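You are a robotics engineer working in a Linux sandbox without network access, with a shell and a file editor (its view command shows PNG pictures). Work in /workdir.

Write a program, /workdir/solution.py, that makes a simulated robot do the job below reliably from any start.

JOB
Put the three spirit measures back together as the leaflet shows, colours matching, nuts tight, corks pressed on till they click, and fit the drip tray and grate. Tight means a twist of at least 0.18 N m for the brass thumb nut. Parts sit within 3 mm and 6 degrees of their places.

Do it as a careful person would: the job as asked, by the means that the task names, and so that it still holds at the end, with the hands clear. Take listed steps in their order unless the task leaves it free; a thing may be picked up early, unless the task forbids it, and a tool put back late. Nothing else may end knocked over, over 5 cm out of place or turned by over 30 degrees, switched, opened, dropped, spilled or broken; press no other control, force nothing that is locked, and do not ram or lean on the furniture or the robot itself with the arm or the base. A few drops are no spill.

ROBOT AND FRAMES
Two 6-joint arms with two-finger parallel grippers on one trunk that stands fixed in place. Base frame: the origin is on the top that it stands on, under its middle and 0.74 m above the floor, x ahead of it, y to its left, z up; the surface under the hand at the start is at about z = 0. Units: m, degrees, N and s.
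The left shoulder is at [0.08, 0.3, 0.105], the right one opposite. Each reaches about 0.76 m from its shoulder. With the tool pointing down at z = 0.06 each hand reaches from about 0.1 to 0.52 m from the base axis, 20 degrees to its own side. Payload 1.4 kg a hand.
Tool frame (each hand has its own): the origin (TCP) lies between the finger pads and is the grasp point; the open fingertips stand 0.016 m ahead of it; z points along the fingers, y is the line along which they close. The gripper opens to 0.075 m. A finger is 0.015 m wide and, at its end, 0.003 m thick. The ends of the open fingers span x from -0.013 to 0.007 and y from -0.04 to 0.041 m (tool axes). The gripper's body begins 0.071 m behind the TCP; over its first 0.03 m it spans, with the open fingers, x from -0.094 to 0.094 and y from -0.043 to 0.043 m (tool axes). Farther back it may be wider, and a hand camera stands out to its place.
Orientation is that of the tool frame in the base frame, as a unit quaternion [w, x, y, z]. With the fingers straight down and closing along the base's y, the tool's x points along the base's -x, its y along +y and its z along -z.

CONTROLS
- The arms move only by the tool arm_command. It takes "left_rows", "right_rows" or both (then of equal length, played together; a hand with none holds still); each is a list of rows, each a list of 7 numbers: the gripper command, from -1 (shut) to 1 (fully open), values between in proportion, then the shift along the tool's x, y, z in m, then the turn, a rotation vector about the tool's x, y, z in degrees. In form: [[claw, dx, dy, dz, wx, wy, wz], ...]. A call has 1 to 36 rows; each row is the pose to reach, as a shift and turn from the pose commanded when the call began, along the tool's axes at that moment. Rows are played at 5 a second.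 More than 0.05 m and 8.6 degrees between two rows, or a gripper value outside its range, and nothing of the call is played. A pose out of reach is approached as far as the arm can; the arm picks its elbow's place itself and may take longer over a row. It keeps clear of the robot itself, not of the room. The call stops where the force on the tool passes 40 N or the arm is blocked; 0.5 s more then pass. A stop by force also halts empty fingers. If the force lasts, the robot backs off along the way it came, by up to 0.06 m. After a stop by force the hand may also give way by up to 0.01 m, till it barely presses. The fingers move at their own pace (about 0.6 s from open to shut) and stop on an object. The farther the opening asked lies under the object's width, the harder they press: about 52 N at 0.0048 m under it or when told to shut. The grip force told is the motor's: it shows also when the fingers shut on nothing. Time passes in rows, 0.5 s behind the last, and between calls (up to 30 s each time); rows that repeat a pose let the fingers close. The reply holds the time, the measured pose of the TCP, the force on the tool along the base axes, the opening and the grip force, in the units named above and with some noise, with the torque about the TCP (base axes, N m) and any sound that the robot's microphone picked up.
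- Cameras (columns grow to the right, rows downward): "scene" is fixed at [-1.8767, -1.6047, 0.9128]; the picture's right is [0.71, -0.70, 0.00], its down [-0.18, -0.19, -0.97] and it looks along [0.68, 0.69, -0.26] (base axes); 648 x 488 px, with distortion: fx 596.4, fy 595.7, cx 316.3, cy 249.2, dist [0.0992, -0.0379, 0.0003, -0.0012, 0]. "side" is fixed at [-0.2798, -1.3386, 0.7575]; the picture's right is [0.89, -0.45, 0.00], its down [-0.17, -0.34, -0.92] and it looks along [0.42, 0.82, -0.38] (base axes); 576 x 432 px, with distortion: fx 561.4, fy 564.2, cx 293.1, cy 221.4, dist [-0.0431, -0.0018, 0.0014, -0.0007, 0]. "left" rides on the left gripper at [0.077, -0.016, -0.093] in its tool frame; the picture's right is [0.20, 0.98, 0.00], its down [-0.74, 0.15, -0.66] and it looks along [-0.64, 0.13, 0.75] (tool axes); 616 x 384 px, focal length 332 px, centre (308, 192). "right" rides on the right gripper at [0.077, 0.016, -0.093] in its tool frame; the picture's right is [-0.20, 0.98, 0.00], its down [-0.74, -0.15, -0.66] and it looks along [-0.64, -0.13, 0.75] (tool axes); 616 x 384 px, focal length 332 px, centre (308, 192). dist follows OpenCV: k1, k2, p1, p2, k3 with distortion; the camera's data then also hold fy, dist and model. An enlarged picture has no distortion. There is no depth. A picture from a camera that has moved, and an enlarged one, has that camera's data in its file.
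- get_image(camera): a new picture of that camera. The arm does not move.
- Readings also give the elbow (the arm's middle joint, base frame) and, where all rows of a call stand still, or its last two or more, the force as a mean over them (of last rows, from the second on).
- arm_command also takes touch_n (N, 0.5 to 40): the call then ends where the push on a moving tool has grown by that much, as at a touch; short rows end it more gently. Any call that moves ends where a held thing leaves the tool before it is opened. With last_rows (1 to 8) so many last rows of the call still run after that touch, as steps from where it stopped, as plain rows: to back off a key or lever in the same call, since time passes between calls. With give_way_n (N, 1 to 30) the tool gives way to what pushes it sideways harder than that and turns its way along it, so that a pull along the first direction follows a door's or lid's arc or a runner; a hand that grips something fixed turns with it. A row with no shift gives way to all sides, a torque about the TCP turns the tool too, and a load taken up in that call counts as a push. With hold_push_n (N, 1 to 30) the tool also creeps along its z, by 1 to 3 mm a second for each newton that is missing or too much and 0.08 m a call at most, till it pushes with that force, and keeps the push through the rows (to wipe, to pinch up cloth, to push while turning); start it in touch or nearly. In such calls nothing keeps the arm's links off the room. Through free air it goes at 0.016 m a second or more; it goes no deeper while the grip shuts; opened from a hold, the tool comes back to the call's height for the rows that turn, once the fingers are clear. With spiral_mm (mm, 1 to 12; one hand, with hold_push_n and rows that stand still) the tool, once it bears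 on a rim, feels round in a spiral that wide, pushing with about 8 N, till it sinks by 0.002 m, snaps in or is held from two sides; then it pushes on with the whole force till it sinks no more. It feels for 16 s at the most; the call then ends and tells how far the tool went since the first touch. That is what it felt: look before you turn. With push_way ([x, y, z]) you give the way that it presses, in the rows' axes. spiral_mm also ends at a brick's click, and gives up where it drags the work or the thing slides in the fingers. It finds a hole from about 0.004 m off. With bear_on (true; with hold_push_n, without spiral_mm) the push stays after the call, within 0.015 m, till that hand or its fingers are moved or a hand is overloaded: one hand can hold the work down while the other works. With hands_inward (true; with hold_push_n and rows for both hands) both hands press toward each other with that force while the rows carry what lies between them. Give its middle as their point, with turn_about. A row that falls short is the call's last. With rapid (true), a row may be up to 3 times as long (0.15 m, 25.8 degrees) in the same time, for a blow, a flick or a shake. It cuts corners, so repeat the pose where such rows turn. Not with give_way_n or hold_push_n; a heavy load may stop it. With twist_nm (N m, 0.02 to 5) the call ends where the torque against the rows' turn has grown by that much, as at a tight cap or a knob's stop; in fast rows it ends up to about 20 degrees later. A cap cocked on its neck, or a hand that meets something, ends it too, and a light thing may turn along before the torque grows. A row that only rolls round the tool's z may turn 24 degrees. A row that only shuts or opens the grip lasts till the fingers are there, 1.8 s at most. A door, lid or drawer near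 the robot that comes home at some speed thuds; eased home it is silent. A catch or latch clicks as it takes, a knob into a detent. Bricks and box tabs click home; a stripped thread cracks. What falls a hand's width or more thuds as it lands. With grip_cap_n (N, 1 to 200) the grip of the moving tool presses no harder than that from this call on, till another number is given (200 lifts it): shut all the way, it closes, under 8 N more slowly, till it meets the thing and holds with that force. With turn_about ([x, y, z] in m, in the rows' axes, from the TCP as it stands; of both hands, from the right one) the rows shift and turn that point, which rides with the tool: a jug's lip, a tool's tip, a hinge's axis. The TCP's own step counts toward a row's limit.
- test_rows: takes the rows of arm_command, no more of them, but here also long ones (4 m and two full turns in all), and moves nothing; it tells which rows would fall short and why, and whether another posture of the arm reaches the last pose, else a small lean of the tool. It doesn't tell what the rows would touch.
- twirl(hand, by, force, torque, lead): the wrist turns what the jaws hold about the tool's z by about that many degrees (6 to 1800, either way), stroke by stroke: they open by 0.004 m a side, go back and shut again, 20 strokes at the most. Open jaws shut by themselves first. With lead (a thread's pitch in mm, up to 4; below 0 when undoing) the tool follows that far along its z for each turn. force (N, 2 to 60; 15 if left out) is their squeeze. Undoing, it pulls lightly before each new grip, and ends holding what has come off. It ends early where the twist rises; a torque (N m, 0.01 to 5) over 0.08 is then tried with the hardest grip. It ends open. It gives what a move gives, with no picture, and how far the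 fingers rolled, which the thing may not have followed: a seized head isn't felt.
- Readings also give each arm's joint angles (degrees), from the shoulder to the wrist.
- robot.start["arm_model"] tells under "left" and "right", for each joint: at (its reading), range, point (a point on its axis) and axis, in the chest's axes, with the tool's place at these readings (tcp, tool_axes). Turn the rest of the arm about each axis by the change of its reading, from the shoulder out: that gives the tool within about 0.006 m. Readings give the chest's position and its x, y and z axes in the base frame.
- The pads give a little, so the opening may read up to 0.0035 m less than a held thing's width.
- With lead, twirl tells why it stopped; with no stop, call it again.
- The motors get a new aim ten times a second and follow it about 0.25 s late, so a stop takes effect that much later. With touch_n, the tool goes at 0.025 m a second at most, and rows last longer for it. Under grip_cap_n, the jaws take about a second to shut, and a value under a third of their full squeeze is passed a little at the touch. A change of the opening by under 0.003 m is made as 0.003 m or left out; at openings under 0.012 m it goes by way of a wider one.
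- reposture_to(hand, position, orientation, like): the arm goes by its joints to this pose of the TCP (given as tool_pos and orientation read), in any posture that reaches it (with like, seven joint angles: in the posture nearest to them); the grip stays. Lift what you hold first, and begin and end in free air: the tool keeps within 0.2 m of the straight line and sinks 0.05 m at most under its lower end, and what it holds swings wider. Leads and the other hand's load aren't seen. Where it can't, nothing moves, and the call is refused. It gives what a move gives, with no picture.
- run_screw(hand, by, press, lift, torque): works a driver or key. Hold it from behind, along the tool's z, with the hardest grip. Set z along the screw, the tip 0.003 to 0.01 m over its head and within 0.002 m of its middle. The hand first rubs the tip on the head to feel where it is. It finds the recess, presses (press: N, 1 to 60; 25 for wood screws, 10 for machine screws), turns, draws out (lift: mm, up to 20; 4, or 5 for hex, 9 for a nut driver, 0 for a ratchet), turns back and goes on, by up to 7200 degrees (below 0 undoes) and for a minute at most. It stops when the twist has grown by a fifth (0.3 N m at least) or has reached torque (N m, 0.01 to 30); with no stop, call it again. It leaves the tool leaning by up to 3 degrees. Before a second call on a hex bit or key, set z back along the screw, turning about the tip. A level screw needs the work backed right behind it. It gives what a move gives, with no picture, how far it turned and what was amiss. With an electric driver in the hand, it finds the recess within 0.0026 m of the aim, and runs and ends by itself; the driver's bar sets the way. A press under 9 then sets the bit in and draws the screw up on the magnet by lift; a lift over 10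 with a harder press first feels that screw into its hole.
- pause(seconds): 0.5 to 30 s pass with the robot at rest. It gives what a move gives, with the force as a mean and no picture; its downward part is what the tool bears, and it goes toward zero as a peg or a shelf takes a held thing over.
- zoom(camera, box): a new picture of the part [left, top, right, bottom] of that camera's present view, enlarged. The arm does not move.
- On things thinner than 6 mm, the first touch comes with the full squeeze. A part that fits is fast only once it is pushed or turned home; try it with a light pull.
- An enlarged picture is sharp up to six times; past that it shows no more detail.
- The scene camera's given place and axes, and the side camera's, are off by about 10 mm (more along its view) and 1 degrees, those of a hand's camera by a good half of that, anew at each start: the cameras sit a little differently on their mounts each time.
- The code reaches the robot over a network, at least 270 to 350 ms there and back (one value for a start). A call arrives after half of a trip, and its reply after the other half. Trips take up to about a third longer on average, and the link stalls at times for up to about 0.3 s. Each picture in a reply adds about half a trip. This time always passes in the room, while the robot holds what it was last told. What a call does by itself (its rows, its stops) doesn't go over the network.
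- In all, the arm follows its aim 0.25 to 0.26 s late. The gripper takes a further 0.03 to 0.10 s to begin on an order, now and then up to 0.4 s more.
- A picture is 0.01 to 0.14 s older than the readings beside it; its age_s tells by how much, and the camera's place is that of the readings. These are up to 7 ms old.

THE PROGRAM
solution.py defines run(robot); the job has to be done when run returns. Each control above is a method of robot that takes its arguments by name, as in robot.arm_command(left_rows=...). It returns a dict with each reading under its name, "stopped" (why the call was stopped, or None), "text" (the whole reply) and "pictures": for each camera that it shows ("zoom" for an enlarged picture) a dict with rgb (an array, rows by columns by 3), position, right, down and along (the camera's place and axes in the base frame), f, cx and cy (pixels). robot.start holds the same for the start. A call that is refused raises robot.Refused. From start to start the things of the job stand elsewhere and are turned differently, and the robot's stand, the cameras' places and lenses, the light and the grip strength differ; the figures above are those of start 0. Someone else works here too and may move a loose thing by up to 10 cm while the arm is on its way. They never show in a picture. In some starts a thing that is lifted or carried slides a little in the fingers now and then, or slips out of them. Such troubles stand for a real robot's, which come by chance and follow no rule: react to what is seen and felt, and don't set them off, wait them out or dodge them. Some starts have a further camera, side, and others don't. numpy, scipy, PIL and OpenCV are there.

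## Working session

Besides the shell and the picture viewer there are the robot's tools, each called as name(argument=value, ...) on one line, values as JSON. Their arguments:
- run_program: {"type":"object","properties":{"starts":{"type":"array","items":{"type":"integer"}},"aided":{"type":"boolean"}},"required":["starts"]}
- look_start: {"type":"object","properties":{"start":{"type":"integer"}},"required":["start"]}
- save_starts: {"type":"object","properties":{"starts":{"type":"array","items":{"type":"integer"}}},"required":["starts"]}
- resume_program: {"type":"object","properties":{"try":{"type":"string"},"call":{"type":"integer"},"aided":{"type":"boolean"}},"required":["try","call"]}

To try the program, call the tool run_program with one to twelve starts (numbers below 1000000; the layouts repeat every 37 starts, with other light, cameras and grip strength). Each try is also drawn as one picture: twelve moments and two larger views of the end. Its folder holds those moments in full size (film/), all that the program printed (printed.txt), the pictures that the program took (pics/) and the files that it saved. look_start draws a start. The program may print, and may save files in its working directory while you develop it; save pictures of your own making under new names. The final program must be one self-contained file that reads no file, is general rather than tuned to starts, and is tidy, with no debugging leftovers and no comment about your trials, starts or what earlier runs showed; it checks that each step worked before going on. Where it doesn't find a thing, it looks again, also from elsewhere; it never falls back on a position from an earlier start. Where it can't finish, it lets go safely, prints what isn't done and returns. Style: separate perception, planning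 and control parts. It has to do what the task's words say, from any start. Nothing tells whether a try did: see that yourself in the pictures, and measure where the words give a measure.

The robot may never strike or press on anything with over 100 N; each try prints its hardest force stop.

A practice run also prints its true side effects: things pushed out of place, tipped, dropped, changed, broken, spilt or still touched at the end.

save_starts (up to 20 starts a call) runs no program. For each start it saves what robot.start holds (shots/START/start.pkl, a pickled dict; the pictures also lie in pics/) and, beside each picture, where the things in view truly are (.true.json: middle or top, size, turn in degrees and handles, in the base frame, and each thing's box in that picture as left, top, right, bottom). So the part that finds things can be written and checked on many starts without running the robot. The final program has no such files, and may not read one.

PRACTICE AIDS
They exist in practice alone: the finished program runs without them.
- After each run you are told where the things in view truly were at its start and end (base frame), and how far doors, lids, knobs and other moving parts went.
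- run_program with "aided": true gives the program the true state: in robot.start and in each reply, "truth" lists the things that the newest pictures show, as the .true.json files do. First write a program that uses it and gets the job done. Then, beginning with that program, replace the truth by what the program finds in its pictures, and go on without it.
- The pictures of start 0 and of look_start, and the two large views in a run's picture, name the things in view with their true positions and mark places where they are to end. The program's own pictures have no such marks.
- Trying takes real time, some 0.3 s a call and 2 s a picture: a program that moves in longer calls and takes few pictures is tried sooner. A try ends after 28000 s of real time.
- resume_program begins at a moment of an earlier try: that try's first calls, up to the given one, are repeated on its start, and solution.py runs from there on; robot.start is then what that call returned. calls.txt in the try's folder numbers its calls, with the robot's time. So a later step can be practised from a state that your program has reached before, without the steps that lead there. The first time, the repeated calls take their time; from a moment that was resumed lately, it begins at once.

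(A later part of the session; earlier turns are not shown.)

```bash
cd /workdir && ls -la . src tmp | head -100 && wc -l src/*.py
```

```text
.:
total 80
drwxr-xr-x  9 agent agent  4096 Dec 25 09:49 .
drwxr-xr-x 22 root  root   4096 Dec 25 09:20 ..
drwxr-xr-x  2 agent agent  4096 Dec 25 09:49 __pycache__
-rwxr-xr-x  1 agent agent   172 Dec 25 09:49 build.sh
-rw-r--r--  1 agent agent  1220 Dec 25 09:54 devlib.py
-rw-r--r--  1 agent agent  1112 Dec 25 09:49 fake.py
-rw-r--r--  1 agent agent   479 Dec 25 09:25 lst.py
-rw-r--r--  1 agent agent   692 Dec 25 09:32 mont.py
drwxr-xr-x  2 agent agent  4096 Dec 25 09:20 pics
drwxr-xr-x 14 agent agent  4096 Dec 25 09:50 runs
drwxr-xr-x 22 agent agent  4096 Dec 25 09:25 shots
-rw-r--r--  1 agent agent 18981 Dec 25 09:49 solution.py
drwxr-xr-x  2 agent agent  4096 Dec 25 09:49 src
drwxr-xr-x  3 agent agent  4096 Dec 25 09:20 start0
drwxr-xr-x  2 agent agent  4096 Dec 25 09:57 tmp

src:
total 64
drwxr-xr-x 2 agent agent  4096 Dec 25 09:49 .
drwxr-xr-x 9 agent agent  4096 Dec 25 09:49 ..
-rw-r--r-- 1 agent agent  6869 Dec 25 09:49 coll.py
-rw-r--r-- 1 agent agent  4023 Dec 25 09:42 dev0.py
-rw-r--r-- 1 agent agent  4682 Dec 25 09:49 dev1.py
-rw-r--r-- 1 agent agent  1612 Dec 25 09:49 e1.py
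-rw-r--r-- 1 agent agent  5575 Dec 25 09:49 geom.py
-rw-r--r-- 1 agent agent   243 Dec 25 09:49 head.py
-rw-r--r-- 1 agent agent  1909 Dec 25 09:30 kin.py
-rw-r--r-- 1 agent agent 12581 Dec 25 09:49 track.py

tmp:
total 3460
drwxr-xr-x 2 agent agent    4096 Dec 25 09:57 .
drwxr-xr-x 9 agent agent    4096 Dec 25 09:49 ..
-rw-r--r-- 1 agent agent     642 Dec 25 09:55 a.py
-rw-r--r-- 1 agent agent    2233 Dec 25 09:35 ba.pkl
-rw-r--r-- 1 agent agent    3438 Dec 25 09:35 ba.py
-rw-r--r-- 1 agent agent    1377 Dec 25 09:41 cover.py
-rw-r--r-- 1 agent agent    2133 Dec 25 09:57 em.py
-rw-r--r-- 1 agent agent    1106 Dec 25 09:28 kin0.py
-rw-r--r-- 1 agent agent   40141 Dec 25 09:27 layouts.png
-rw-r--r-- 1 agent agent   82300 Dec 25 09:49 log.pkl
-rw-r--r-- 1 agent agent 1650391 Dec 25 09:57 m.png
-rw-r--r-- 1 agent agent 1659128 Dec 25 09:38 m1.png
-rw-r--r-- 1 agent agent   56937 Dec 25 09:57 st.pkl
-rw-r--r-- 1 agent agent    5466 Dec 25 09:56 stfit.py
-rw-r--r-- 1 agent agent     684 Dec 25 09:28 tri.py
  132 src/coll.py
   76 src/dev0.py
   81 src/dev1.py
   20 src/e1.py
  143 src/geom.py
    9 src/head.py
   38 src/kin.py
  230 src/track.py
  729 total
```

```bash
cd /workdir && cat src/head.py src/geom.py src/coll.py
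```

```text
"""Puts the bank of three spirit measures together with two arms and their hand cameras."""
import itertools

import cv2
import numpy as np
from scipy.spatial.transform import Rotation

HANDS = ('left', 'right')
UP = np.array([0.0, 0.0, 1.0])


# ---------------------------------------------------------------- geometry

def unit(v):
    v = np.asarray(v, float)
    return v / (np.linalg.norm(v, axis=-1, keepdims=True) + 1e-12)


def wrap(angle):
    return (angle + np.pi) % (2 * np.pi) - np.pi


def about(axis, angle):
    """The rotation matrices about axis 0, 1 or 2 for an angle or an array of angles."""
    angle = np.asarray(angle, float)
    i, j = (axis + 1) % 3, (axis + 2) % 3
    R = np.zeros(angle.shape + (3, 3))
    R[..., axis, axis] = 1
    R[..., i, i] = R[..., j, j] = np.cos(angle)
    R[..., j, i] = np.sin(angle)
    R[..., i, j] = -np.sin(angle)
    return R


def turn_of(R):
    return Rotation.from_matrix(R).as_rotvec()


def turn_by(vector):
    return Rotation.from_rotvec(vector).as_matrix()


def turn_between(a, b):
    """The smallest rotation that takes direction a to direction b."""
    axis = np.cross(a, b)
    return turn_by(unit(axis) * np.arctan2(np.linalg.norm(axis), np.dot(a, b)))


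def heading_of(v):
    return np.arctan2(v[1], v[0])


class Pose:
    """A rigid transform: p is the origin, the columns of R are the axes."""

    def __init__(self, p=(0, 0, 0), R=None):
        self.p = np.array(p, float)
        self.R = np.eye(3) if R is None else np.array(R, float)

    def __matmul__(self, other):
        if isinstance(other, Pose):
            return Pose(self.p + self.R @ other.p, self.R @ other.R)
        return np.asarray(other, float) @ self.R.T + self.p

    def inv(self):
        return Pose(-self.R.T @ self.p, self.R.T)

    def shifted(self, d):
        return Pose(self.p + d, self.R)

    def raised(self, height):
        return self.shifted(height * UP)

    def nudged(self, x, pivot):
        """Shifted by x[:3] and turned by the rotation vector x[3:] about the pivot."""
        turn = turn_by(x[3:])
        return Pose(pivot + turn @ (self.p - pivot) + x[:3], turn @ self.R)

    def offset_from(self, other, pivot):
        """The x for which other.nudged(x, pivot) is this pose."""
        turn = self.R @ other.R.T
        return np.r_[self.p - pivot - turn @ (other.p - pivot), turn_of(turn)]

    def toward(self, other, share):
        return self.nudged(share * other.offset_from(self, self.p), self.p)


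# ---------------------------------------------------------------- kinematics
# Joints: base yaw, shoulder, elbow, wrist pitch, wrist swing, roll (radians, the same senses for both arms).

ARM_BASE = {'left': np.array([0.06, 0.3, 0.105]), 'right': np.array([0.06, -0.3, 0.105])}
SHOULDER, UPPER_ARM, FOREARM = np.array([0.02, 0, 0]), np.array([0, 0, 0.264]), np.array([0.245, 0, 0.06])
WRIST, HAND = np.array([0.074, 0, 0]), np.array([0.044, 0, 0.1663])
TOOL_AT_ZERO = np.array([[0, 0, 1.0], [0, 1, 0], [-1, 0, 0]])
JOINT_LOW = np.radians([-148, -88, -88, -88, -88, -118])
JOINT_HIGH = np.radians([148, 118, 80, 88, 88, 118])


def arm_frames(hand, q):
    """For joint angles (..., 6): the places of shoulder, elbow, wrist, swing joint and TCP, and the link axes."""
    q = np.asarray(q, float)
    base = about(2, q[..., 0])
    upper, fore, wrist = (base @ about(1, q[..., 1:n].sum(-1)) for n in (2, 3, 4))
    tool = wrist @ about(2, q[..., 4]) @ about(0, q[..., 5]) @ TOOL_AT_ZERO
    steps = [ARM_BASE[hand] + base @ SHOULDER, upper @ UPPER_ARM, fore @ FOREARM, wrist @ WRIST, tool @ HAND]
    return np.cumsum(steps, axis=0), (base, upper, fore, wrist, tool)


def forward(hand, q):
    places, axes = arm_frames(hand, q)
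    return Pose(places[-1], axes[-1])


def jacobian(hand, q):
    """How the TCP shifts and the tool turns for a small turn of each joint."""
    places, (base, _, _, wrist, tool) = arm_frames(hand, q)
    axes = np.array([UP, base[:, 1], base[:, 1], base[:, 1], wrist[:, 2], tool[:, 2]])
    on_axis = np.array([ARM_BASE[hand], *places[:4], places[3]])
    return np.vstack([np.cross(axes, places[-1] - on_axis).T, axes.T])


def inverse(hand, p, R):
    """Joint angles for tool places (..., 3) and orientations (..., 3, 3); NaN where the arm is too short."""
    w = p - R @ HAND - ARM_BASE[hand]
    yaw = np.arctan2(w[..., 1], w[..., 0])
    rest = about(2, -yaw) @ R @ TOOL_AT_ZERO.T
    swing = np.arcsin(np.clip(rest[..., 1, 0], -1, 1))
    pitch = np.arctan2(-rest[..., 2, 0], rest[..., 0, 0])
    rest = about(2, -swing) @ about(1, -pitch) @ rest
    out = np.hypot(w[..., 0], w[..., 1]) - SHOULDER[0] - WRIST[0] * np.cos(pitch)
    up = w[..., 2] + WRIST[0] * np.sin(pitch)
    span, upper = np.hypot(out, up), UPPER_ARM[2]
    cosine = (upper ** 2 + span ** 2 - FOREARM @ FOREARM) / (2 * upper * span)
    shoulder = np.arctan2(out, up) - np.arccos(np.where(np.abs(cosine) < 1, cosine, np.nan))
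    fore = np.arctan2(FOREARM[2], FOREARM[0]) - np.arctan2(up - upper * np.cos(shoulder), out - upper * np.sin(shoulder))
    roll = np.arctan2(rest[..., 2, 1], rest[..., 1, 1])
    return np.stack([yaw, shoulder, fore - shoulder, pitch - fore, swing, roll], axis=-1)


def joint_room(q):
    """Degrees to the nearest joint limit; far below zero where there is no solution."""
    return np.degrees(np.nan_to_num(np.minimum(q - JOINT_LOW, JOINT_HIGH - q).min(-1), nan=-9))


def tool_axes(heading, lean):
    """Fingers down and closing level, the camera facing 'heading', the fingertips leaning that way by 'lean'."""
    return about(2, heading) @ about(1, np.pi / 2 - np.asarray(lean)) @ TOOL_AT_ZERO


def mirrored(hand, degrees):
    """Joint angles for either hand from those of the right one."""
    return np.radians(degrees) * ((-1, 1, 1, 1, -1, -1) if hand == 'left' else 1)


# ---------------------------------------------------------------- planning: room and paths

FINGER_BALLS = np.array([       # x, distance outside the pad, z, radius (tool axes)
    [-0.003, 0.0015, 0.012, 0.004], [-0.005, 0.002, 0.005, 0.005], [-0.012, 0.002, -0.002, 0.005],
    [-0.003, 0.002, -0.003, 0.005], [-0.006, 0.004, -0.013, 0.007], [-0.020, 0.004, -0.015, 0.007],
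    [-0.007, 0.008, -0.029, 0.010], [-0.028, 0.008, -0.031, 0.010], [-0.008, 0.011, -0.047, 0.013],
    [-0.032, 0.011, -0.047, 0.013], [-0.052, 0.011, -0.049, 0.013], [-0.009, 0.012, -0.066, 0.015],
    [-0.034, 0.012, -0.066, 0.015], [-0.058, 0.012, -0.066, 0.015], [-0.080, 0.012, -0.070, 0.015]])
BODY_BALLS = np.array(
    [[x, y, -0.086, 0.017] for x in (-0.011, -0.034, -0.057, -0.079) for y in (-0.028, 0.0, 0.028)]
    + [[-0.044, 0.0, z, 0.032] for z in (-0.115, -0.14, -0.166)])
CAMERA_BALLS = np.array([[0.0, 0.003, -0.122, 0.008], [0.02, 0.007, -0.117, 0.008], [0.04, 0.011, -0.112, 0.008],
                         [0.06, 0.014, -0.107, 0.008], [0.085, 0.018, -0.103, 0.022]])
TRUNK = (0.0, 0.0, 0.03, 1.0), (0.0, 0.0, 0.06, 0.09)


def side_of(hand):
    return 1 if hand == 'right' else -1


def hand_balls(hand, gap, load=None):
    """Balls (x, y, z, radius) in the tool frame that cover the hand and what it holds."""
    finger = FINGER_BALLS + (0, gap / 2, 0, 0)
    balls = [finger, finger * (1, -1, 1, 1), BODY_BALLS, CAMERA_BALLS * (1, side_of(hand), 1, 1)]
    return np.vstack(balls if load is None else balls + [load])


def arm_balls(hand, q, balls):
    """Centres (n, m, 3) and radii (m) of the hand's balls and of those that cover the arm, for postures (n, 6)."""
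    (shoulder, elbow, wrist, swing, tcp), axes = arm_frames(hand, q)
    crook = elbow + axes[2] @ (0.04, 0, 0.06)
    links = [(shoulder + (elbow - shoulder) * t, 0.04) for t in (0.4, 0.6, 0.8, 1.0)]
    links += [(crook + (wrist - crook) * t, 0.036) for t in (0.0, 0.25, 0.5, 0.75, 1.0)]
    links += [((wrist + swing) / 2, 0.038), (swing + axes[3] @ (0, 0, 0.055), 0.036)]
    centres = np.concatenate([tcp[:, None] + balls[:, :3] @ axes[4].swapaxes(1, 2),
                              np.stack([centre for centre, _ in links], axis=1)], axis=1)
    return centres, np.r_[balls[:, 3], [radius for _, radius in links]]


class Obstacles:
    """Upright cylinders, boxes and balls that an arm has to keep clear of."""

    def __init__(self):
        self.posts, self.boxes, self.balls = [], [], np.zeros((0, 4))

    def add_post(self, x, y, radius, top):
        self.posts.append((x, y, radius, top))

    def add_box(self, pose, low, high):
        self.boxes.append((pose, np.add(low, high) / 2, np.subtract(high, low) / 2))

    def distance(self, points):
        """From each point (..., 3) to the nearest obstacle."""
        shape, points = points.shape[:-1], points.reshape(-1, 3).astype(np.float32)
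        nearest = np.full(len(points), np.inf)
        if self.posts:
            x, y, radius, top = np.array(self.posts, np.float32).T
            out, up = np.hypot(points[:, :1] - x, points[:, 1:2] - y) - radius, points[:, 2:] - top
            nearest = (np.hypot(out.clip(0), up.clip(0)) + np.maximum(out, up).clip(None, 0)).min(1)
        for pose, middle, half in self.boxes:
            out = np.abs((points - pose.p) @ pose.R - middle) - half
            nearest = np.minimum(nearest, np.linalg.norm(out.clip(0), axis=1) + out.max(1).clip(None, 0))
        if len(self.balls):
            centres = self.balls[:, :3]
            squared = (points ** 2).sum(1)[:, None] - 2 * points @ centres.T + (centres ** 2).sum(1)
            nearest = np.minimum(nearest, (np.sqrt(squared.clip(0)) - self.balls[:, 3]).min(1))
        return nearest.reshape(shape)

    def clearance(self, hand, q, balls, table_margin=0.0):
        """The least gap between the arm and the obstacles or the table, for postures (n, 6).

        Near the fingertips the table counts as table_margin farther away, so that they may go down to it."""
        q = np.atleast_2d(q)
        valid = joint_room(q) > 0
        gaps = np.full(len(q), -1.0)
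        if valid.any():
            centres, radii = arm_balls(hand, q[valid], balls)
            near_tips = np.r_[balls[:, 2] > -0.035, np.zeros(len(radii) - len(balls), bool)]
            above_table = centres[..., 2] + table_margin * near_tips
            gaps[valid] = (np.minimum(self.distance(centres), above_table) - radii).min(1)
        return gaps


JOINT_LEVER = np.array([0.45, 0.45, 0.35, 0.3, 0.3, 0.25])     # rough travel of the hand (m) per radian


def travel(a, b):
    return np.linalg.norm((np.asarray(b) - a) * JOINT_LEVER, axis=-1)


def plan_path(hand, start, goal, obstacles, balls, margin=0.025):
    """Corners of a joint path from start to goal. Close to its ends it may be as tight as they are."""
    ends = np.clip([start, goal], JOINT_LOW + 1e-3, JOINT_HIGH - 1e-3)
    allowed = np.minimum(obstacles.clearance(hand, ends, balls), margin) - 0.002

    def is_free(a, b):
        q = np.linspace(a, b, int(travel(a, b) / 0.012) + 2)
        need = np.minimum(margin, np.minimum(allowed[0] + 0.15 * travel(ends[0], q), allowed[1] + 0.15 * travel(ends[1], q)))
        return (obstacles.clearance(hand, q, balls) >= need).all()

    def shortened(path):
        kept = [0]
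        while kept[-1] < len(path) - 1:
            kept.append(next(j for j in range(len(path) - 1, kept[-1], -1)
                             if j == kept[-1] + 1 or is_free(path[kept[-1]], path[j])))
        return [path[i] for i in kept]

    if is_free(*ends):
        return list(ends)
    random = np.random.default_rng(0)
    middle = ends.mean(0)
    lifts = [np.radians([0, -s, -e, 0, 0, 0]) for s, e in ((12, 0), (12, 12), (30, 0), (25, 20), (45, 5))]
    routes = [[middle + lift] for lift in lifts] + [[ends[0] + a, ends[1] + b] for a in lifts for b in lifts]
    routes += [[end + lift] for end in ends for lift in lifts]
    for route in sorted(([ends[0], *via, ends[1]] for via in routes), key=lambda r: travel(r[:-1], r[1:]).sum()):
        if all(is_free(a, b) for a, b in zip(route, route[1:])):
            return shortened(route)
    trees = [[[ends[0]]], [[ends[1]]]]
    for attempt in range(1200):
        grown, other = trees[attempt % 2], trees[1 - attempt % 2]
        aim = ends[0] + random.uniform(-0.2, 1.2) * (ends[1] - ends[0]) + random.normal(size=6) * 0.5
        branch = min(grown, key=lambda b: travel(b[-1], aim))
        tip = branch[-1] + (aim - branch[-1]) * min(1, 0.12 / travel(branch[-1], aim))
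        if is_free(branch[-1], tip):
            grown.append(branch + [tip])
            link = min(other, key=lambda b: travel(b[-1], tip))
            if is_free(tip, link[-1]):
                path = grown[-1] + link[::-1]
                return shortened(path[::-1] if attempt % 2 else path)
    return None
```

```bash
cd /workdir && cat src/track.py src/dev1.py src/e1.py build.sh fake.py devlib.py
```

```text
# ---------------------------------------------------------------- perception: fitting shapes to pictures

class Shape:
    """Edge samples of a rigid thing, and the solids that may hide them."""

    def __init__(self):
        self.rows = np.zeros((0, 8))    # point, tangent, signed radius of a rounded edge, weight
        self.boxes = []                 # low corner, high corner
        self.posts = []                 # x, y, radius, bottom, top

    def _add(self, points, tangents, radius, weight):
        ones = np.ones((len(points), 1))
        self.rows = np.vstack([self.rows, np.hstack([points, tangents * ones, radius * ones, weight * ones])])

    def line(self, a, b, radius=0.0, step=0.003, weight=1.0):
        a, b = np.array(a, float), np.array(b, float)
        n = max(2, round(np.linalg.norm(b - a) / step))
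        points = a + np.outer((np.arange(n) + 0.5) / n, b - a)
        for r in (radius, -radius) if radius else (0.0,):
            self._add(points, unit(b - a), r, weight)

    def outline(self, corners, **options):
        for a, b in zip(corners, np.roll(corners, 1, axis=0)):
            self.line(a, b, **options)

    def circle(self, radius, z, x=0.0, y=0.0, step=0.002, weight=1.0):
        t = np.linspace(0, 2 * np.pi, max(12, round(2 * np.pi * radius / step)), endpoint=False)
        self._add(np.c_[x + radius * np.cos(t), y + radius * np.sin(t), z + 0 * t],
                  np.c_[-np.sin(t), np.cos(t), 0 * t], 0.0, weight)

    def cylinder(self, radius, bottom, top, x=0.0, y=0.0, step=0.002, rims=(1, 1), weight=1.0):
        self.line((x, y, bottom), (x, y, top), radius, step, weight)
        for z, rim in zip((bottom, top), rims):
            if rim:
                self.circle(radius, z, x, y, step, weight * rim)
        self.posts.append((x, y, radius, bottom, top))

    def box(self, low, high, rounding=0.0, step=0.003, weight=1.0):
        ends = np.array([np.add(low, rounding), np.subtract(high, rounding)])
        for axis in range(3):
            if weight and ends[1, axis] - ends[0, axis] > step:
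                for i, j in ((0, 0), (0, 1), (1, 0), (1, 1)):
                    a = np.empty(3)
                    a[axis], a[axis - 1], a[axis - 2] = ends[0, axis], ends[i, axis - 1], ends[j, axis - 2]
                    b = a.copy()
                    b[axis] = ends[1, axis]
                    self.line(a, b, rounding, step, weight)
        self.boxes.append((np.add(low, 0.3 * rounding), np.subtract(high, 0.3 * rounding)))

    def include(self, other, at, weight=1.0):
        rows = other.rows.copy()
        rows[:, :3] += at
        rows[:, 7] *= weight
        self.rows = np.vstack([self.rows, rows[rows[:, 7] > 0]])
        self.boxes += [(low + at, high + at) for low, high in other.boxes]
        self.posts += [(x + at[0], y + at[1], r, z0 + at[2], z1 + at[2]) for x, y, r, z0, z1 in other.posts]

    def edges(self, eye):
        """Where the samples lie as seen from the eye: rounded edges move out to their silhouette."""
        points, tangents, radius = self.rows[:, :3], self.rows[:, 3:6], self.rows[:, 6:7]
        across = np.cross(tangents, points - eye)
        distance = np.linalg.norm(across, axis=1, keepdims=True) + 1e-9
        sine = np.clip(radius / distance, -0.9, 0.9)
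        across /= distance
        return points + radius * (across * np.sqrt(1 - sine ** 2) + np.cross(tangents, across) * sine)

    def hides(self, points, eye, slack=0.0003):
        """Which of the points the solids hide from the eye."""
        ray = eye - points
        ray[np.abs(ray) < 1e-9] = 1e-9
        hidden = np.zeros(len(points), bool)
        for low, high in self.boxes:
            t0, t1 = (low + slack - points) / ray, (high - slack - points) / ray
            hidden |= np.minimum(t0, t1).max(1).clip(0) < np.maximum(t0, t1).min(1).clip(None, 1)
        flat = (ray[:, :2] ** 2).sum(1)
        for x, y, radius, bottom, top in self.posts:
            rel = points[:, :2] - (x, y)
            middle = -(rel * ray[:, :2]).sum(1) / flat
            half = np.sqrt(np.maximum(middle ** 2 - ((rel ** 2).sum(1) - (radius - slack) ** 2) / flat, 0))
            t0, t1 = (bottom + slack - points[:, 2]) / ray[:, 2], (top - slack - points[:, 2]) / ray[:, 2]
            hidden |= (np.maximum(middle - half, np.minimum(t0, t1)).clip(0)
                       < np.minimum(middle + half, np.maximum(t0, t1)).clip(None, 1))
        return hidden


class Picture:
    """One picture with its lens; 'camera' is the camera's pose in whichever frame the caller works in."""

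    def __init__(self, data, camera):
        self.rgb = np.asarray(data['rgb'])[:, :, :3]
        self.f, self.centre = data['f'], np.array([data['cx'], data['cy']]) - 0.5
        self.size = np.array(self.rgb.shape[1::-1])
        self.camera = camera
        self.blocked = np.zeros(self.rgb.shape[:2], np.uint8)
        self.tone = np.log(cv2.GaussianBlur(self.rgb.astype(np.float32), (0, 0), 0.7) + 20)

    def project(self, points):
        local = self.camera.inv() @ points
        depth = np.maximum(local[..., 2:], 1e-3)
        return self.centre + self.f * local[..., :2] / depth

    def ray(self, pixels):
        xy = (np.asarray(pixels, float) - self.centre) / self.f
        return np.concatenate([xy, np.ones(xy.shape[:-1] + (1,))], axis=-1) @ self.camera.R.T

    def on_level(self, pixels, z):
        ray = self.ray(pixels)
        return self.camera.p + ray * ((z - self.camera.p[2]) / ray[..., 2:])

    def shows(self, pixels, border=3):
        """Which of the pixels lie in the picture and clear of the hand."""
        inside = ((pixels >= border) & (pixels <= self.size - 1 - border)).all(-1)
        u, v = np.clip(pixels, 0, self.size - 1).round().astype(int).T
        return inside & (self.blocked[v, u].T == 0)

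    def block(self, points, grow=0.0):
        """Marks the outline of a convex body, given by its corners, as hidden."""
        local = self.camera.inv() @ points
        local = local[local[:, 2] > 0.005]
        if len(local) > 2:
            pixels = np.clip(self.centre + self.f * local[:, :2] / local[:, 2:], -2e4, 2e4)
            hull = cv2.convexHull(pixels.round().astype(np.int32))
            cv2.fillConvexPoly(self.blocked, hull, 1)
            cv2.polylines(self.blocked, [hull], True, 1, 3 + round(2 * grow * self.f / local[:, 2].mean()))

    def sample(self, image, pixels):
        pixels = pixels.astype(np.float32)
        return cv2.remap(image, pixels[..., 0], pixels[..., 1], cv2.INTER_LINEAR, borderMode=cv2.BORDER_REPLICATE)

    def edge_strength(self, pixels, normals, reach):
        """Contrast across each sample's edge at whole steps from -reach to reach along its normal."""
        steps = np.arange(-reach - 1, reach + 2)[None, :, None]
        line = pixels[:, None] + steps * normals[:, None]
        along = normals[:, None, ::-1] * (1.3, -1.3)
        profile = sum(self.sample(self.tone, line + k * along) for k in (-1, 0, 1)) / 3
        strength = np.linalg.norm(profile[:, 2:] - profile[:, :-2], axis=2) / 2
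        return strength * self.shows(line[:, 1:-1].reshape(-1, 2), 1).reshape(strength.shape)

    def view_of(self, shape, pose):
        """The visible edge samples of a shape: indices, points, pixels and unit normals in the picture."""
        eye = pose.inv() @ self.camera.p
        local = shape.edges(eye)
        points = pose @ local
        pixels = self.project(points)
        index = np.flatnonzero(self.shows(pixels) & ((points - self.camera.p) @ self.camera.R[:, 2] > 0.02))
        index = index[~shape.hides(local[index], eye)]
        tangents = unit(self.project(points[index] + 1e-4 * shape.rows[index, 3:6] @ pose.R.T) - pixels[index])
        return index, points[index], pixels[index], tangents[:, ::-1] * (1, -1)


EDGE_CONTRAST = 0.05        # change of log colour per pixel that counts as half an edge


def best_shift(picture, shape, pose, reach):
    """The pose, moved across the view by up to reach (m), at which the shape's edges fit the picture best."""
    index, points, pixels, normals = picture.view_of(shape, pose)
    if len(index) < 8:
        return pose
    depth = np.median((points - picture.camera.p) @ picture.camera.R[:, 2])
    span = reach * picture.f / depth
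    scale = min(1.0, 24 / span)
    tone = cv2.resize(picture.tone, None, fx=scale, fy=scale, interpolation=cv2.INTER_AREA)
    clear = cv2.resize(picture.blocked.astype(np.float32), tone.shape[1::-1], interpolation=cv2.INTER_AREA) == 0
    gx, gy = cv2.Sobel(tone, -1, 1, 0) / 8, cv2.Sobel(tone, -1, 0, 1) / 8
    k = int(span * scale) + 1
    maps = []
    for angle in np.arange(8) * np.pi / 8:
        across = np.linalg.norm(gx * np.cos(angle) + gy * np.sin(angle), axis=2)
        along = np.linalg.norm(gy * np.cos(angle) - gx * np.sin(angle), axis=2)
        strength = np.maximum(across - along, 0).astype(np.float32)
        strength = np.where(clear, strength / (strength + EDGE_CONTRAST), 0.15).astype(np.float32)
        maps.append(np.pad(cv2.GaussianBlur(strength, (0, 0), 1.0), k + 1, constant_values=0.15))
    bins = np.round(np.arctan2(normals[:, 1], normals[:, 0]) * 8 / np.pi).astype(int) % 8
    score = np.zeros((2 * k + 1, 2 * k + 1))
    for (u, v), b, w in zip(((pixels + 0.5) * scale + 0.5).round().astype(int), bins, shape.rows[index, 7]):
        score += w * maps[b][v:v + 2 * k + 1, u:u + 2 * k + 1]
    dv, du = np.mgrid[-k:k + 1, -k:k + 1]
    best = np.argmax(score * (1 - 0.1 * (du ** 2 + dv ** 2) / k ** 2))
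    return pose.shifted(picture.camera.R[:, :2] @ [du.flat[best], dv.flat[best]] * depth / picture.f / scale)


def match_edges(picture, shape, pose, blur):
    """Pairs each visible sample with the picture's likeliest edge within about 'blur' pixels."""
    index, points, pixels, normals = picture.view_of(shape, pose)
    if not len(index):
        return index, points, pixels, normals, np.zeros(0), np.zeros(0)
    reach = int(2.5 * blur) + 2
    strength = picture.edge_strength(pixels, normals, reach)
    before, here, after = strength[:, :-2], strength[:, 1:-1], strength[:, 2:]
    peak = (here >= before) & (here > after) & (before > 0) & (after > 0)
    offsets = np.arange(1 - reach, reach) + 0.5 * (before - after) / np.minimum(before + after - 2 * here, -1e-6)
    odds = peak * here ** 2 / (here ** 2 + EDGE_CONTRAST ** 2) * np.exp(-0.5 * (np.where(peak, offsets, 0) / blur) ** 2)
    best = (np.arange(len(index)), odds.argmax(1))
    return index, points, pixels, normals, np.where(odds[best] > 0, offsets[best], 0), odds[best]


class Fit:
    """A fitted pose, what the pictures alone tell about it, and the share of the shape's edges that were found."""

    def __init__(self, pose, pivot, information, support, count):
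        self.pose, self.pivot, self.information, self.support, self.count = pose, pivot, information, support, count


def fit_shape(pictures, shape, guess, spread, pivot=None, reach=0.0, start=None, blur=0.0015):
    """Fits a shape's pose to pictures. The guess holds within 'spread' (six deviations or their covariance)."""
    pivot = guess.p if pivot is None else pivot
    spread = np.asarray(spread, float)
    prior = np.linalg.inv(spread if spread.ndim == 2 else np.diag(spread ** 2))
    pose = start or guess
    if reach:
        pose = best_shift(pictures[0], shape, pose, reach)
    for share in (1, 1, 0.7, 0.5, 0.35, 0.25, 0.15, 0, 0, 0):
        information, pull, found, total, count = np.zeros((6, 6)), np.zeros(6), 0.0, 1e-9, 0
        for picture in pictures:
            pixel = np.linalg.norm(pivot - picture.camera.p) / picture.f
            width = max(share * blur / pixel, 0.00025 / pixel, 1.0)
            index, points, pixels, normals, offsets, odds = match_edges(picture, shape, pose, width)
            local = picture.camera.inv() @ points
            slope = np.c_[normals, -(normals * local[:, :2]).sum(1) / local[:, 2]] * picture.f / local[:, 2:]
            slope = slope @ picture.camera.R.T
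            jacobian = np.c_[slope, np.cross(points - pivot, slope)]
            weight = odds * shape.rows[index, 7]
            information += jacobian.T @ (jacobian * weight[:, None]) / (2 * width) ** 2
            pull += jacobian.T @ (weight * offsets) / (2 * width) ** 2
            found, total, count = found + weight.sum(), total + shape.rows[index, 7].sum(), count + len(index)
        step = np.linalg.solve(information + prior, pull - prior @ pose.offset_from(guess, pivot))
        pose = pose.nudged(step, pivot)
    return Fit(pose, pivot, information, found / total, count)
import pickle
np.set_printoptions(precision=4,suppress=True,linewidth=170)
def read_q(h,q):
    q=np.radians(np.array(q)[[0,1,3,4,5,6]]); s=side_of(h)
    return np.array([s*q[0],q[1],q[2]-np.pi/2,q[3],-s*(q[4]-np.pi/2),s*q[5]])
def read_pose(o,h): return Pose(o[h+'_tool_pos'],Rotation.from_quat(o[h+'_orientation'],scalar_first=True).as_matrix())
def nominal_cam(h):
    s=side_of(h); U,_,V=np.linalg.svd(np.array([[-.2*s,.98,0],[-.74,-.15*s,-.66],[-.64,-.13*s,.75]]).T); return Pose([.077,.016*s,-.093],U@V)
LOG=[]
class Dev:
    def __init__(s,robot):
        s.r=robot; s.last=robot.start; s.grip={'left':1,'right':1}; s.n=0
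        s.cmd={h:s.pose(h) for h in HANDS}; s.tag=None
    def call(s,name,**k):
        o=getattr(s.r,name)(**k); s.n+=1
        LOG.append(dict(n=s.n,name=name,args=k,tag=s.tag,out={a:b for a,b in o.items() if a!='pictures'},pics={a:{c:d for c,d in b.items() if c!='rgb'} for a,b in o.get('pictures',{}).items()},cmd={h:(c.p,c.R) for h,c in s.cmd.items()}))
        for a,b in o.get('pictures',{}).items(): cv2.imwrite(f'c{s.n:04d}.png',np.asarray(b['rgb'])[:,:,::-1])
        pickle.dump(LOG,open('log.pkl','wb'))
        if 'left_tool_pos' in o: s.last=o
        return o
    def pose(s,h): return read_pose(s.last,h)
    def play(s,P,**k):
        n=max(map(len,P.values()))
        for i in range(0,n,36):
            kk=dict(k)
            for h,poses in P.items():
                poses=(poses+poses[-1:]*n)[i:min(n,i+36)]; c=s.cmd[h].inv()
                kk[h+'_rows']=[[float(x) for x in [s.grip[h],*(c@p).p,*np.degrees(turn_of((c@p).R))]] for p in poses]
                s.cmd[h]=poses[-1]
            o=s.call('arm_command',**kk)
            if o['stopped']: print('STOP',s.n,o['stopped']); break
        return o
    def line(s,h,T,step=.03,hold=0,**k):
        x=T.offset_from(s.cmd[h],s.cmd[h].p); n=int(max(np.linalg.norm(x[:3])/step,np.linalg.norm(x[3:])/.12))+1
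        return s.play({h:[s.cmd[h].toward(T,t) for t in np.arange(1,n+1)/n]+[T]*hold},**k)
    def rows(s,h,path):
        out=[]
        for a,b in zip(path,path[1:]):
            n=1
            while True:
                ps=[forward(h,q) for q in np.linspace(a,b,n+1)]; x=np.array([v.offset_from(u,u.p) for u,v in zip(ps,ps[1:])])
                if np.linalg.norm(x[:,:3],axis=1).max()<.045 and np.linalg.norm(x[:,3:],axis=1).max()<.14: break
                n+=1
            out+=ps[1:]
        return out
    def qc(s,h): return inverse(h,s.cmd[h].p,s.cmd[h].R)
    def goto(s,h,q,obs,load=None):
        path=plan_path(h,s.qc(h),q,obs,hand_balls(h,.075*(s.grip[h]+1)/2,load))
        if path is None: print('nopath'); return None
        return s.play({h:s.rows(h,path)})
    def joints(s,A): return s.play({h:s.rows(h,[s.qc(h),q]) for h,q in A.items()})
    def rise(s):
        P={}
        for h in HANDS:
            p=s.pose(h).p
            P[h]=[Pose([p[0]+.0006*t,p[1],max(z,p[2])],tool_axes(0,np.radians(t))) for z,t in((.135,1),(.16,6),(.185,11),(.21,16),(.235,22),(.26,28),(.285,34),(.31,40))]
        s.play(P)
    def zoom(s,h,P,k):
        c=s.pose(h)@nominal_cam(h); v=c.inv()@np.array(P); u,v=np.array([308,192])+331.5*v[:2]/v[2]; w,hh=616/k,384/k
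        u=np.clip(u,w/2,616-w/2); v=np.clip(v,hh/2,384-hh/2)
        return s.call('zoom',camera=h,box=[int(u-w/2),int(v-hh/2),int(u+w/2),int(v+hh/2)])
def look_q(h,T,dist,az,el,obs,pix=(0,-70),gap=.075,margin=.025,seed=0):
    "posture whose camera sees T near pixel offset pix from direction az/el (where the camera is, seen from T)"
    rng=np.random.default_rng(seed); N=1500; cam=nominal_cam(h)
    a=np.radians(az+rng.normal(size=N)*8); e=np.radians(el+rng.normal(size=N)*5); d=dist*(1+rng.normal(size=N)*.08)
    v=np.c_[np.cos(a)*np.cos(e),np.sin(a)*np.cos(e),np.sin(e)]; C=T+v*d[:,None]
    roll=rng.uniform(-np.pi,np.pi,N)
    Rc=about(2,a)@about(1,-np.pi/2-e)@about(2,roll)@turn_between(unit([pix[0],pix[1],331.5]),UP)
    R=Rc@cam.R.T; p=C-R@cam.p; q=inverse(h,p,R)
    ok=(obs.clearance(h,q,hand_balls(h,gap))>margin)&(joint_room(q)>3)
    if not ok.any(): return None
    cost=np.hypot(wrap(a-np.radians(az)),e-np.radians(el))+abs(d/dist-1)+.1*np.abs(q[:,5]); cost[~ok]=9
    return q[np.nanargmin(cost)]
def station_obs(ST,truth=()):
    o=Obstacles()
    for t in TRUNK: o.add_post(*t)
    for y,z in((.085,.188),(0,.202),(-.085,.222)): o.add_post(*(ST@[0,y,0])[:2],.005,z); o.add_post(*(ST@[0,y,0])[:2],.016,.091)
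    o.add_box(ST,(-.027,-.124,0),(.027,.124,.076)); o.add_box(ST,(-.054,-.09,0),(0,.09,.065)); o.add_box(ST,(-.103,-.135,-.01),(.04,.135,.008))
    for t in truth:
        if t['size'][0]<.1: o.add_post(*t['centre'][:2],t['size'][0]/2,t['foot_top_z'][1])
    return o
def run(robot):
    d=Dev(robot); d.rise(); h='right'
    ST=Pose([.3444,-.15,0],about(2,.005)); obs=station_obs(ST,robot.start['truth'])
    obs.add_box(Pose([.52,-.47,0],about(1,.35)),(0,-.25,0),(.1,.25,.3)); obs.add_box(Pose(),(.75,-1,0),(1,1,1)); obs.add_box(Pose(),(.2,.2,.2),(.5,.5,.6))
    def look(T,dist,az,el,zooms,**k):
        q=look_q(h,np.array(T),dist,az,el,obs,**k)
        if q is None: print('no',d.tag,dist,az,el); return
        if d.goto(h,q,obs) is None: return
        d.call('get_image',camera=h)
        for P,z in zooms: d.zoom(h,P,z)
    d.tag='station'
    S=lambda *v: ST@np.array(v)
    for az,el,dist in((180,15,.25),(180,45,.24),(215,25,.25),(150,30,.25),(250,35,.27),(270,55,.28),(180,75,.3),(130,55,.3),(320,60,.3)):
        look(S(0,0,.12),dist,az,el,[(S(0,0,.08),3),(S(0,0,.17),3),(S(0,-.085,.19),3),(S(0,.085,.15),3)],pix=(0,-40))
    for az,el in((180,50),(240,60)): look(S(-.06,-.07,.0),.2,az,el,[(S(-.07,-.09,.0),2.5),(S(-.03,-.085,.06),3)])
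    for name,T in dict(ring=(.464,-.259,.004),head=(.365,-.374,.01),ghead=(.166,-.251,.01),nut=(.159,-.384,.006),rtube=(.137,-.072,.028),gtube=(.517,-.114,.035),ytube=(.312,.049,.045),cork=(.365,.036,.012),float=(.435,.158,.009),grate=(.473,-.464,.013),tray=(.569,.113,.009)).items():
        d.tag=name; az=np.degrees(heading_of(ARM_BASE[h]-T))
        z=1.5 if name in('grate','tray') else 2 if 'tube' in name else 3.5
        for da,el,dist in((0,25,.22),(-50,50,.2),(30,75,.22)) if name not in('ghead',) else((60,20,.22),(100,30,.2)):
            look(T,dist*(1.25 if name in('grate','tray','float') else 1),az+da,el,[(T,z)])
#!/bin/sh
# usage: build.sh part1 part2 ... (files in src/)
cd /workdir/src; for f in "$@"; do cat $f.py; done > ../solution.py; python3 -m py_compile ../solution.py; date
"kinematic stand-in for the robot, to catch slips before a real run"
import pickle,sys,os,numpy as np
ns={};exec(open('/workdir/solution.py').read(),ns)
class Fake:
    Refused=Exception
    def __init__(s,start):
        s.start=pickle.load(open(f'/workdir/shots/{start}/start.pkl','rb'))
        import json; s.start['truth']=json.load(open(f'/workdir/shots/{start}/pics/000_side.true.json'))['things']
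        s.o=dict(s.start);s.t=0;s.pics=0
    def arm_command(s,**k):
        for h in('left','right'):
            if h+'_rows' in k:
                r=np.array(k[h+'_rows']);assert np.isfinite(r).all() and len(r)<=36
                T=ns['read_pose'](s.o,h)@ns['Pose'](r[-1,1:4],ns['turn_by'](np.radians(r[-1,4:])))
                s.o[h+'_tool_pos']=T.p;s.o[h+'_orientation']=ns['Rotation'].from_matrix(T.R).as_quat(scalar_first=True);n=len(r)
        s.t+=n*.2+.8;return dict(s.o,pictures={})
    def get_image(s,camera): s.pics+=1;return dict(s.o,pictures={})
    def zoom(s,camera,box): s.pics+=1;return dict(s.o,pictures={})
os.chdir('/workdir/tmp');f=Fake(sys.argv[1]);ns['run'](f);print(f.t,f.pics)
import json,pickle,glob,sys,os
import numpy as np
from PIL import Image
from mont import mont
np.set_printoptions(precision=4,suppress=True,linewidth=170)
def loadpic(path):
    path=path[:-4] if path.endswith('.png') else path
    d=json.load(open(path+'.json')); d['rgb']=np.array(Image.open(path+'.png').convert('RGB')); return d
def ortho(M):
    U,_,V=np.linalg.svd(M); return U@V
def overlay(pic,items,k=1):
    import cv2
    im=np.clip((pic.rgb/255.)**.7*255,0,255).astype(np.uint8); im=cv2.resize(im,None,fx=k,fy=k,interpolation=cv2.INTER_CUBIC)
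    im[cv2.resize(pic.blocked,im.shape[1::-1],interpolation=cv2.INTER_NEAREST)>0,2]+=25
    for n,(shape,pose) in enumerate(items):
        idx,pts,px,nr=pic.view_of(shape,pose)
        for u,v in (px+.5)*k-.5: im[max(0,int(round(v))):int(round(v))+1+(k>1),max(0,int(round(u))):int(round(u))+1+(k>1)]=[(255,0,255),(0,255,255),(255,255,0)][n%3]
    return Image.fromarray(im)
def loadlog(run):
    L=pickle.load(open(run+'/log.pkl','rb'))
    for e in L:
        for k,p in e['pics'].items(): p['file']=f"{run}/c{e['n']:04d}.png"
    return L
def picdata(e):
    p=dict(list(e['pics'].values())[0]); p['rgb']=np.array(Image.open(p['file']).convert('RGB')); return p
```

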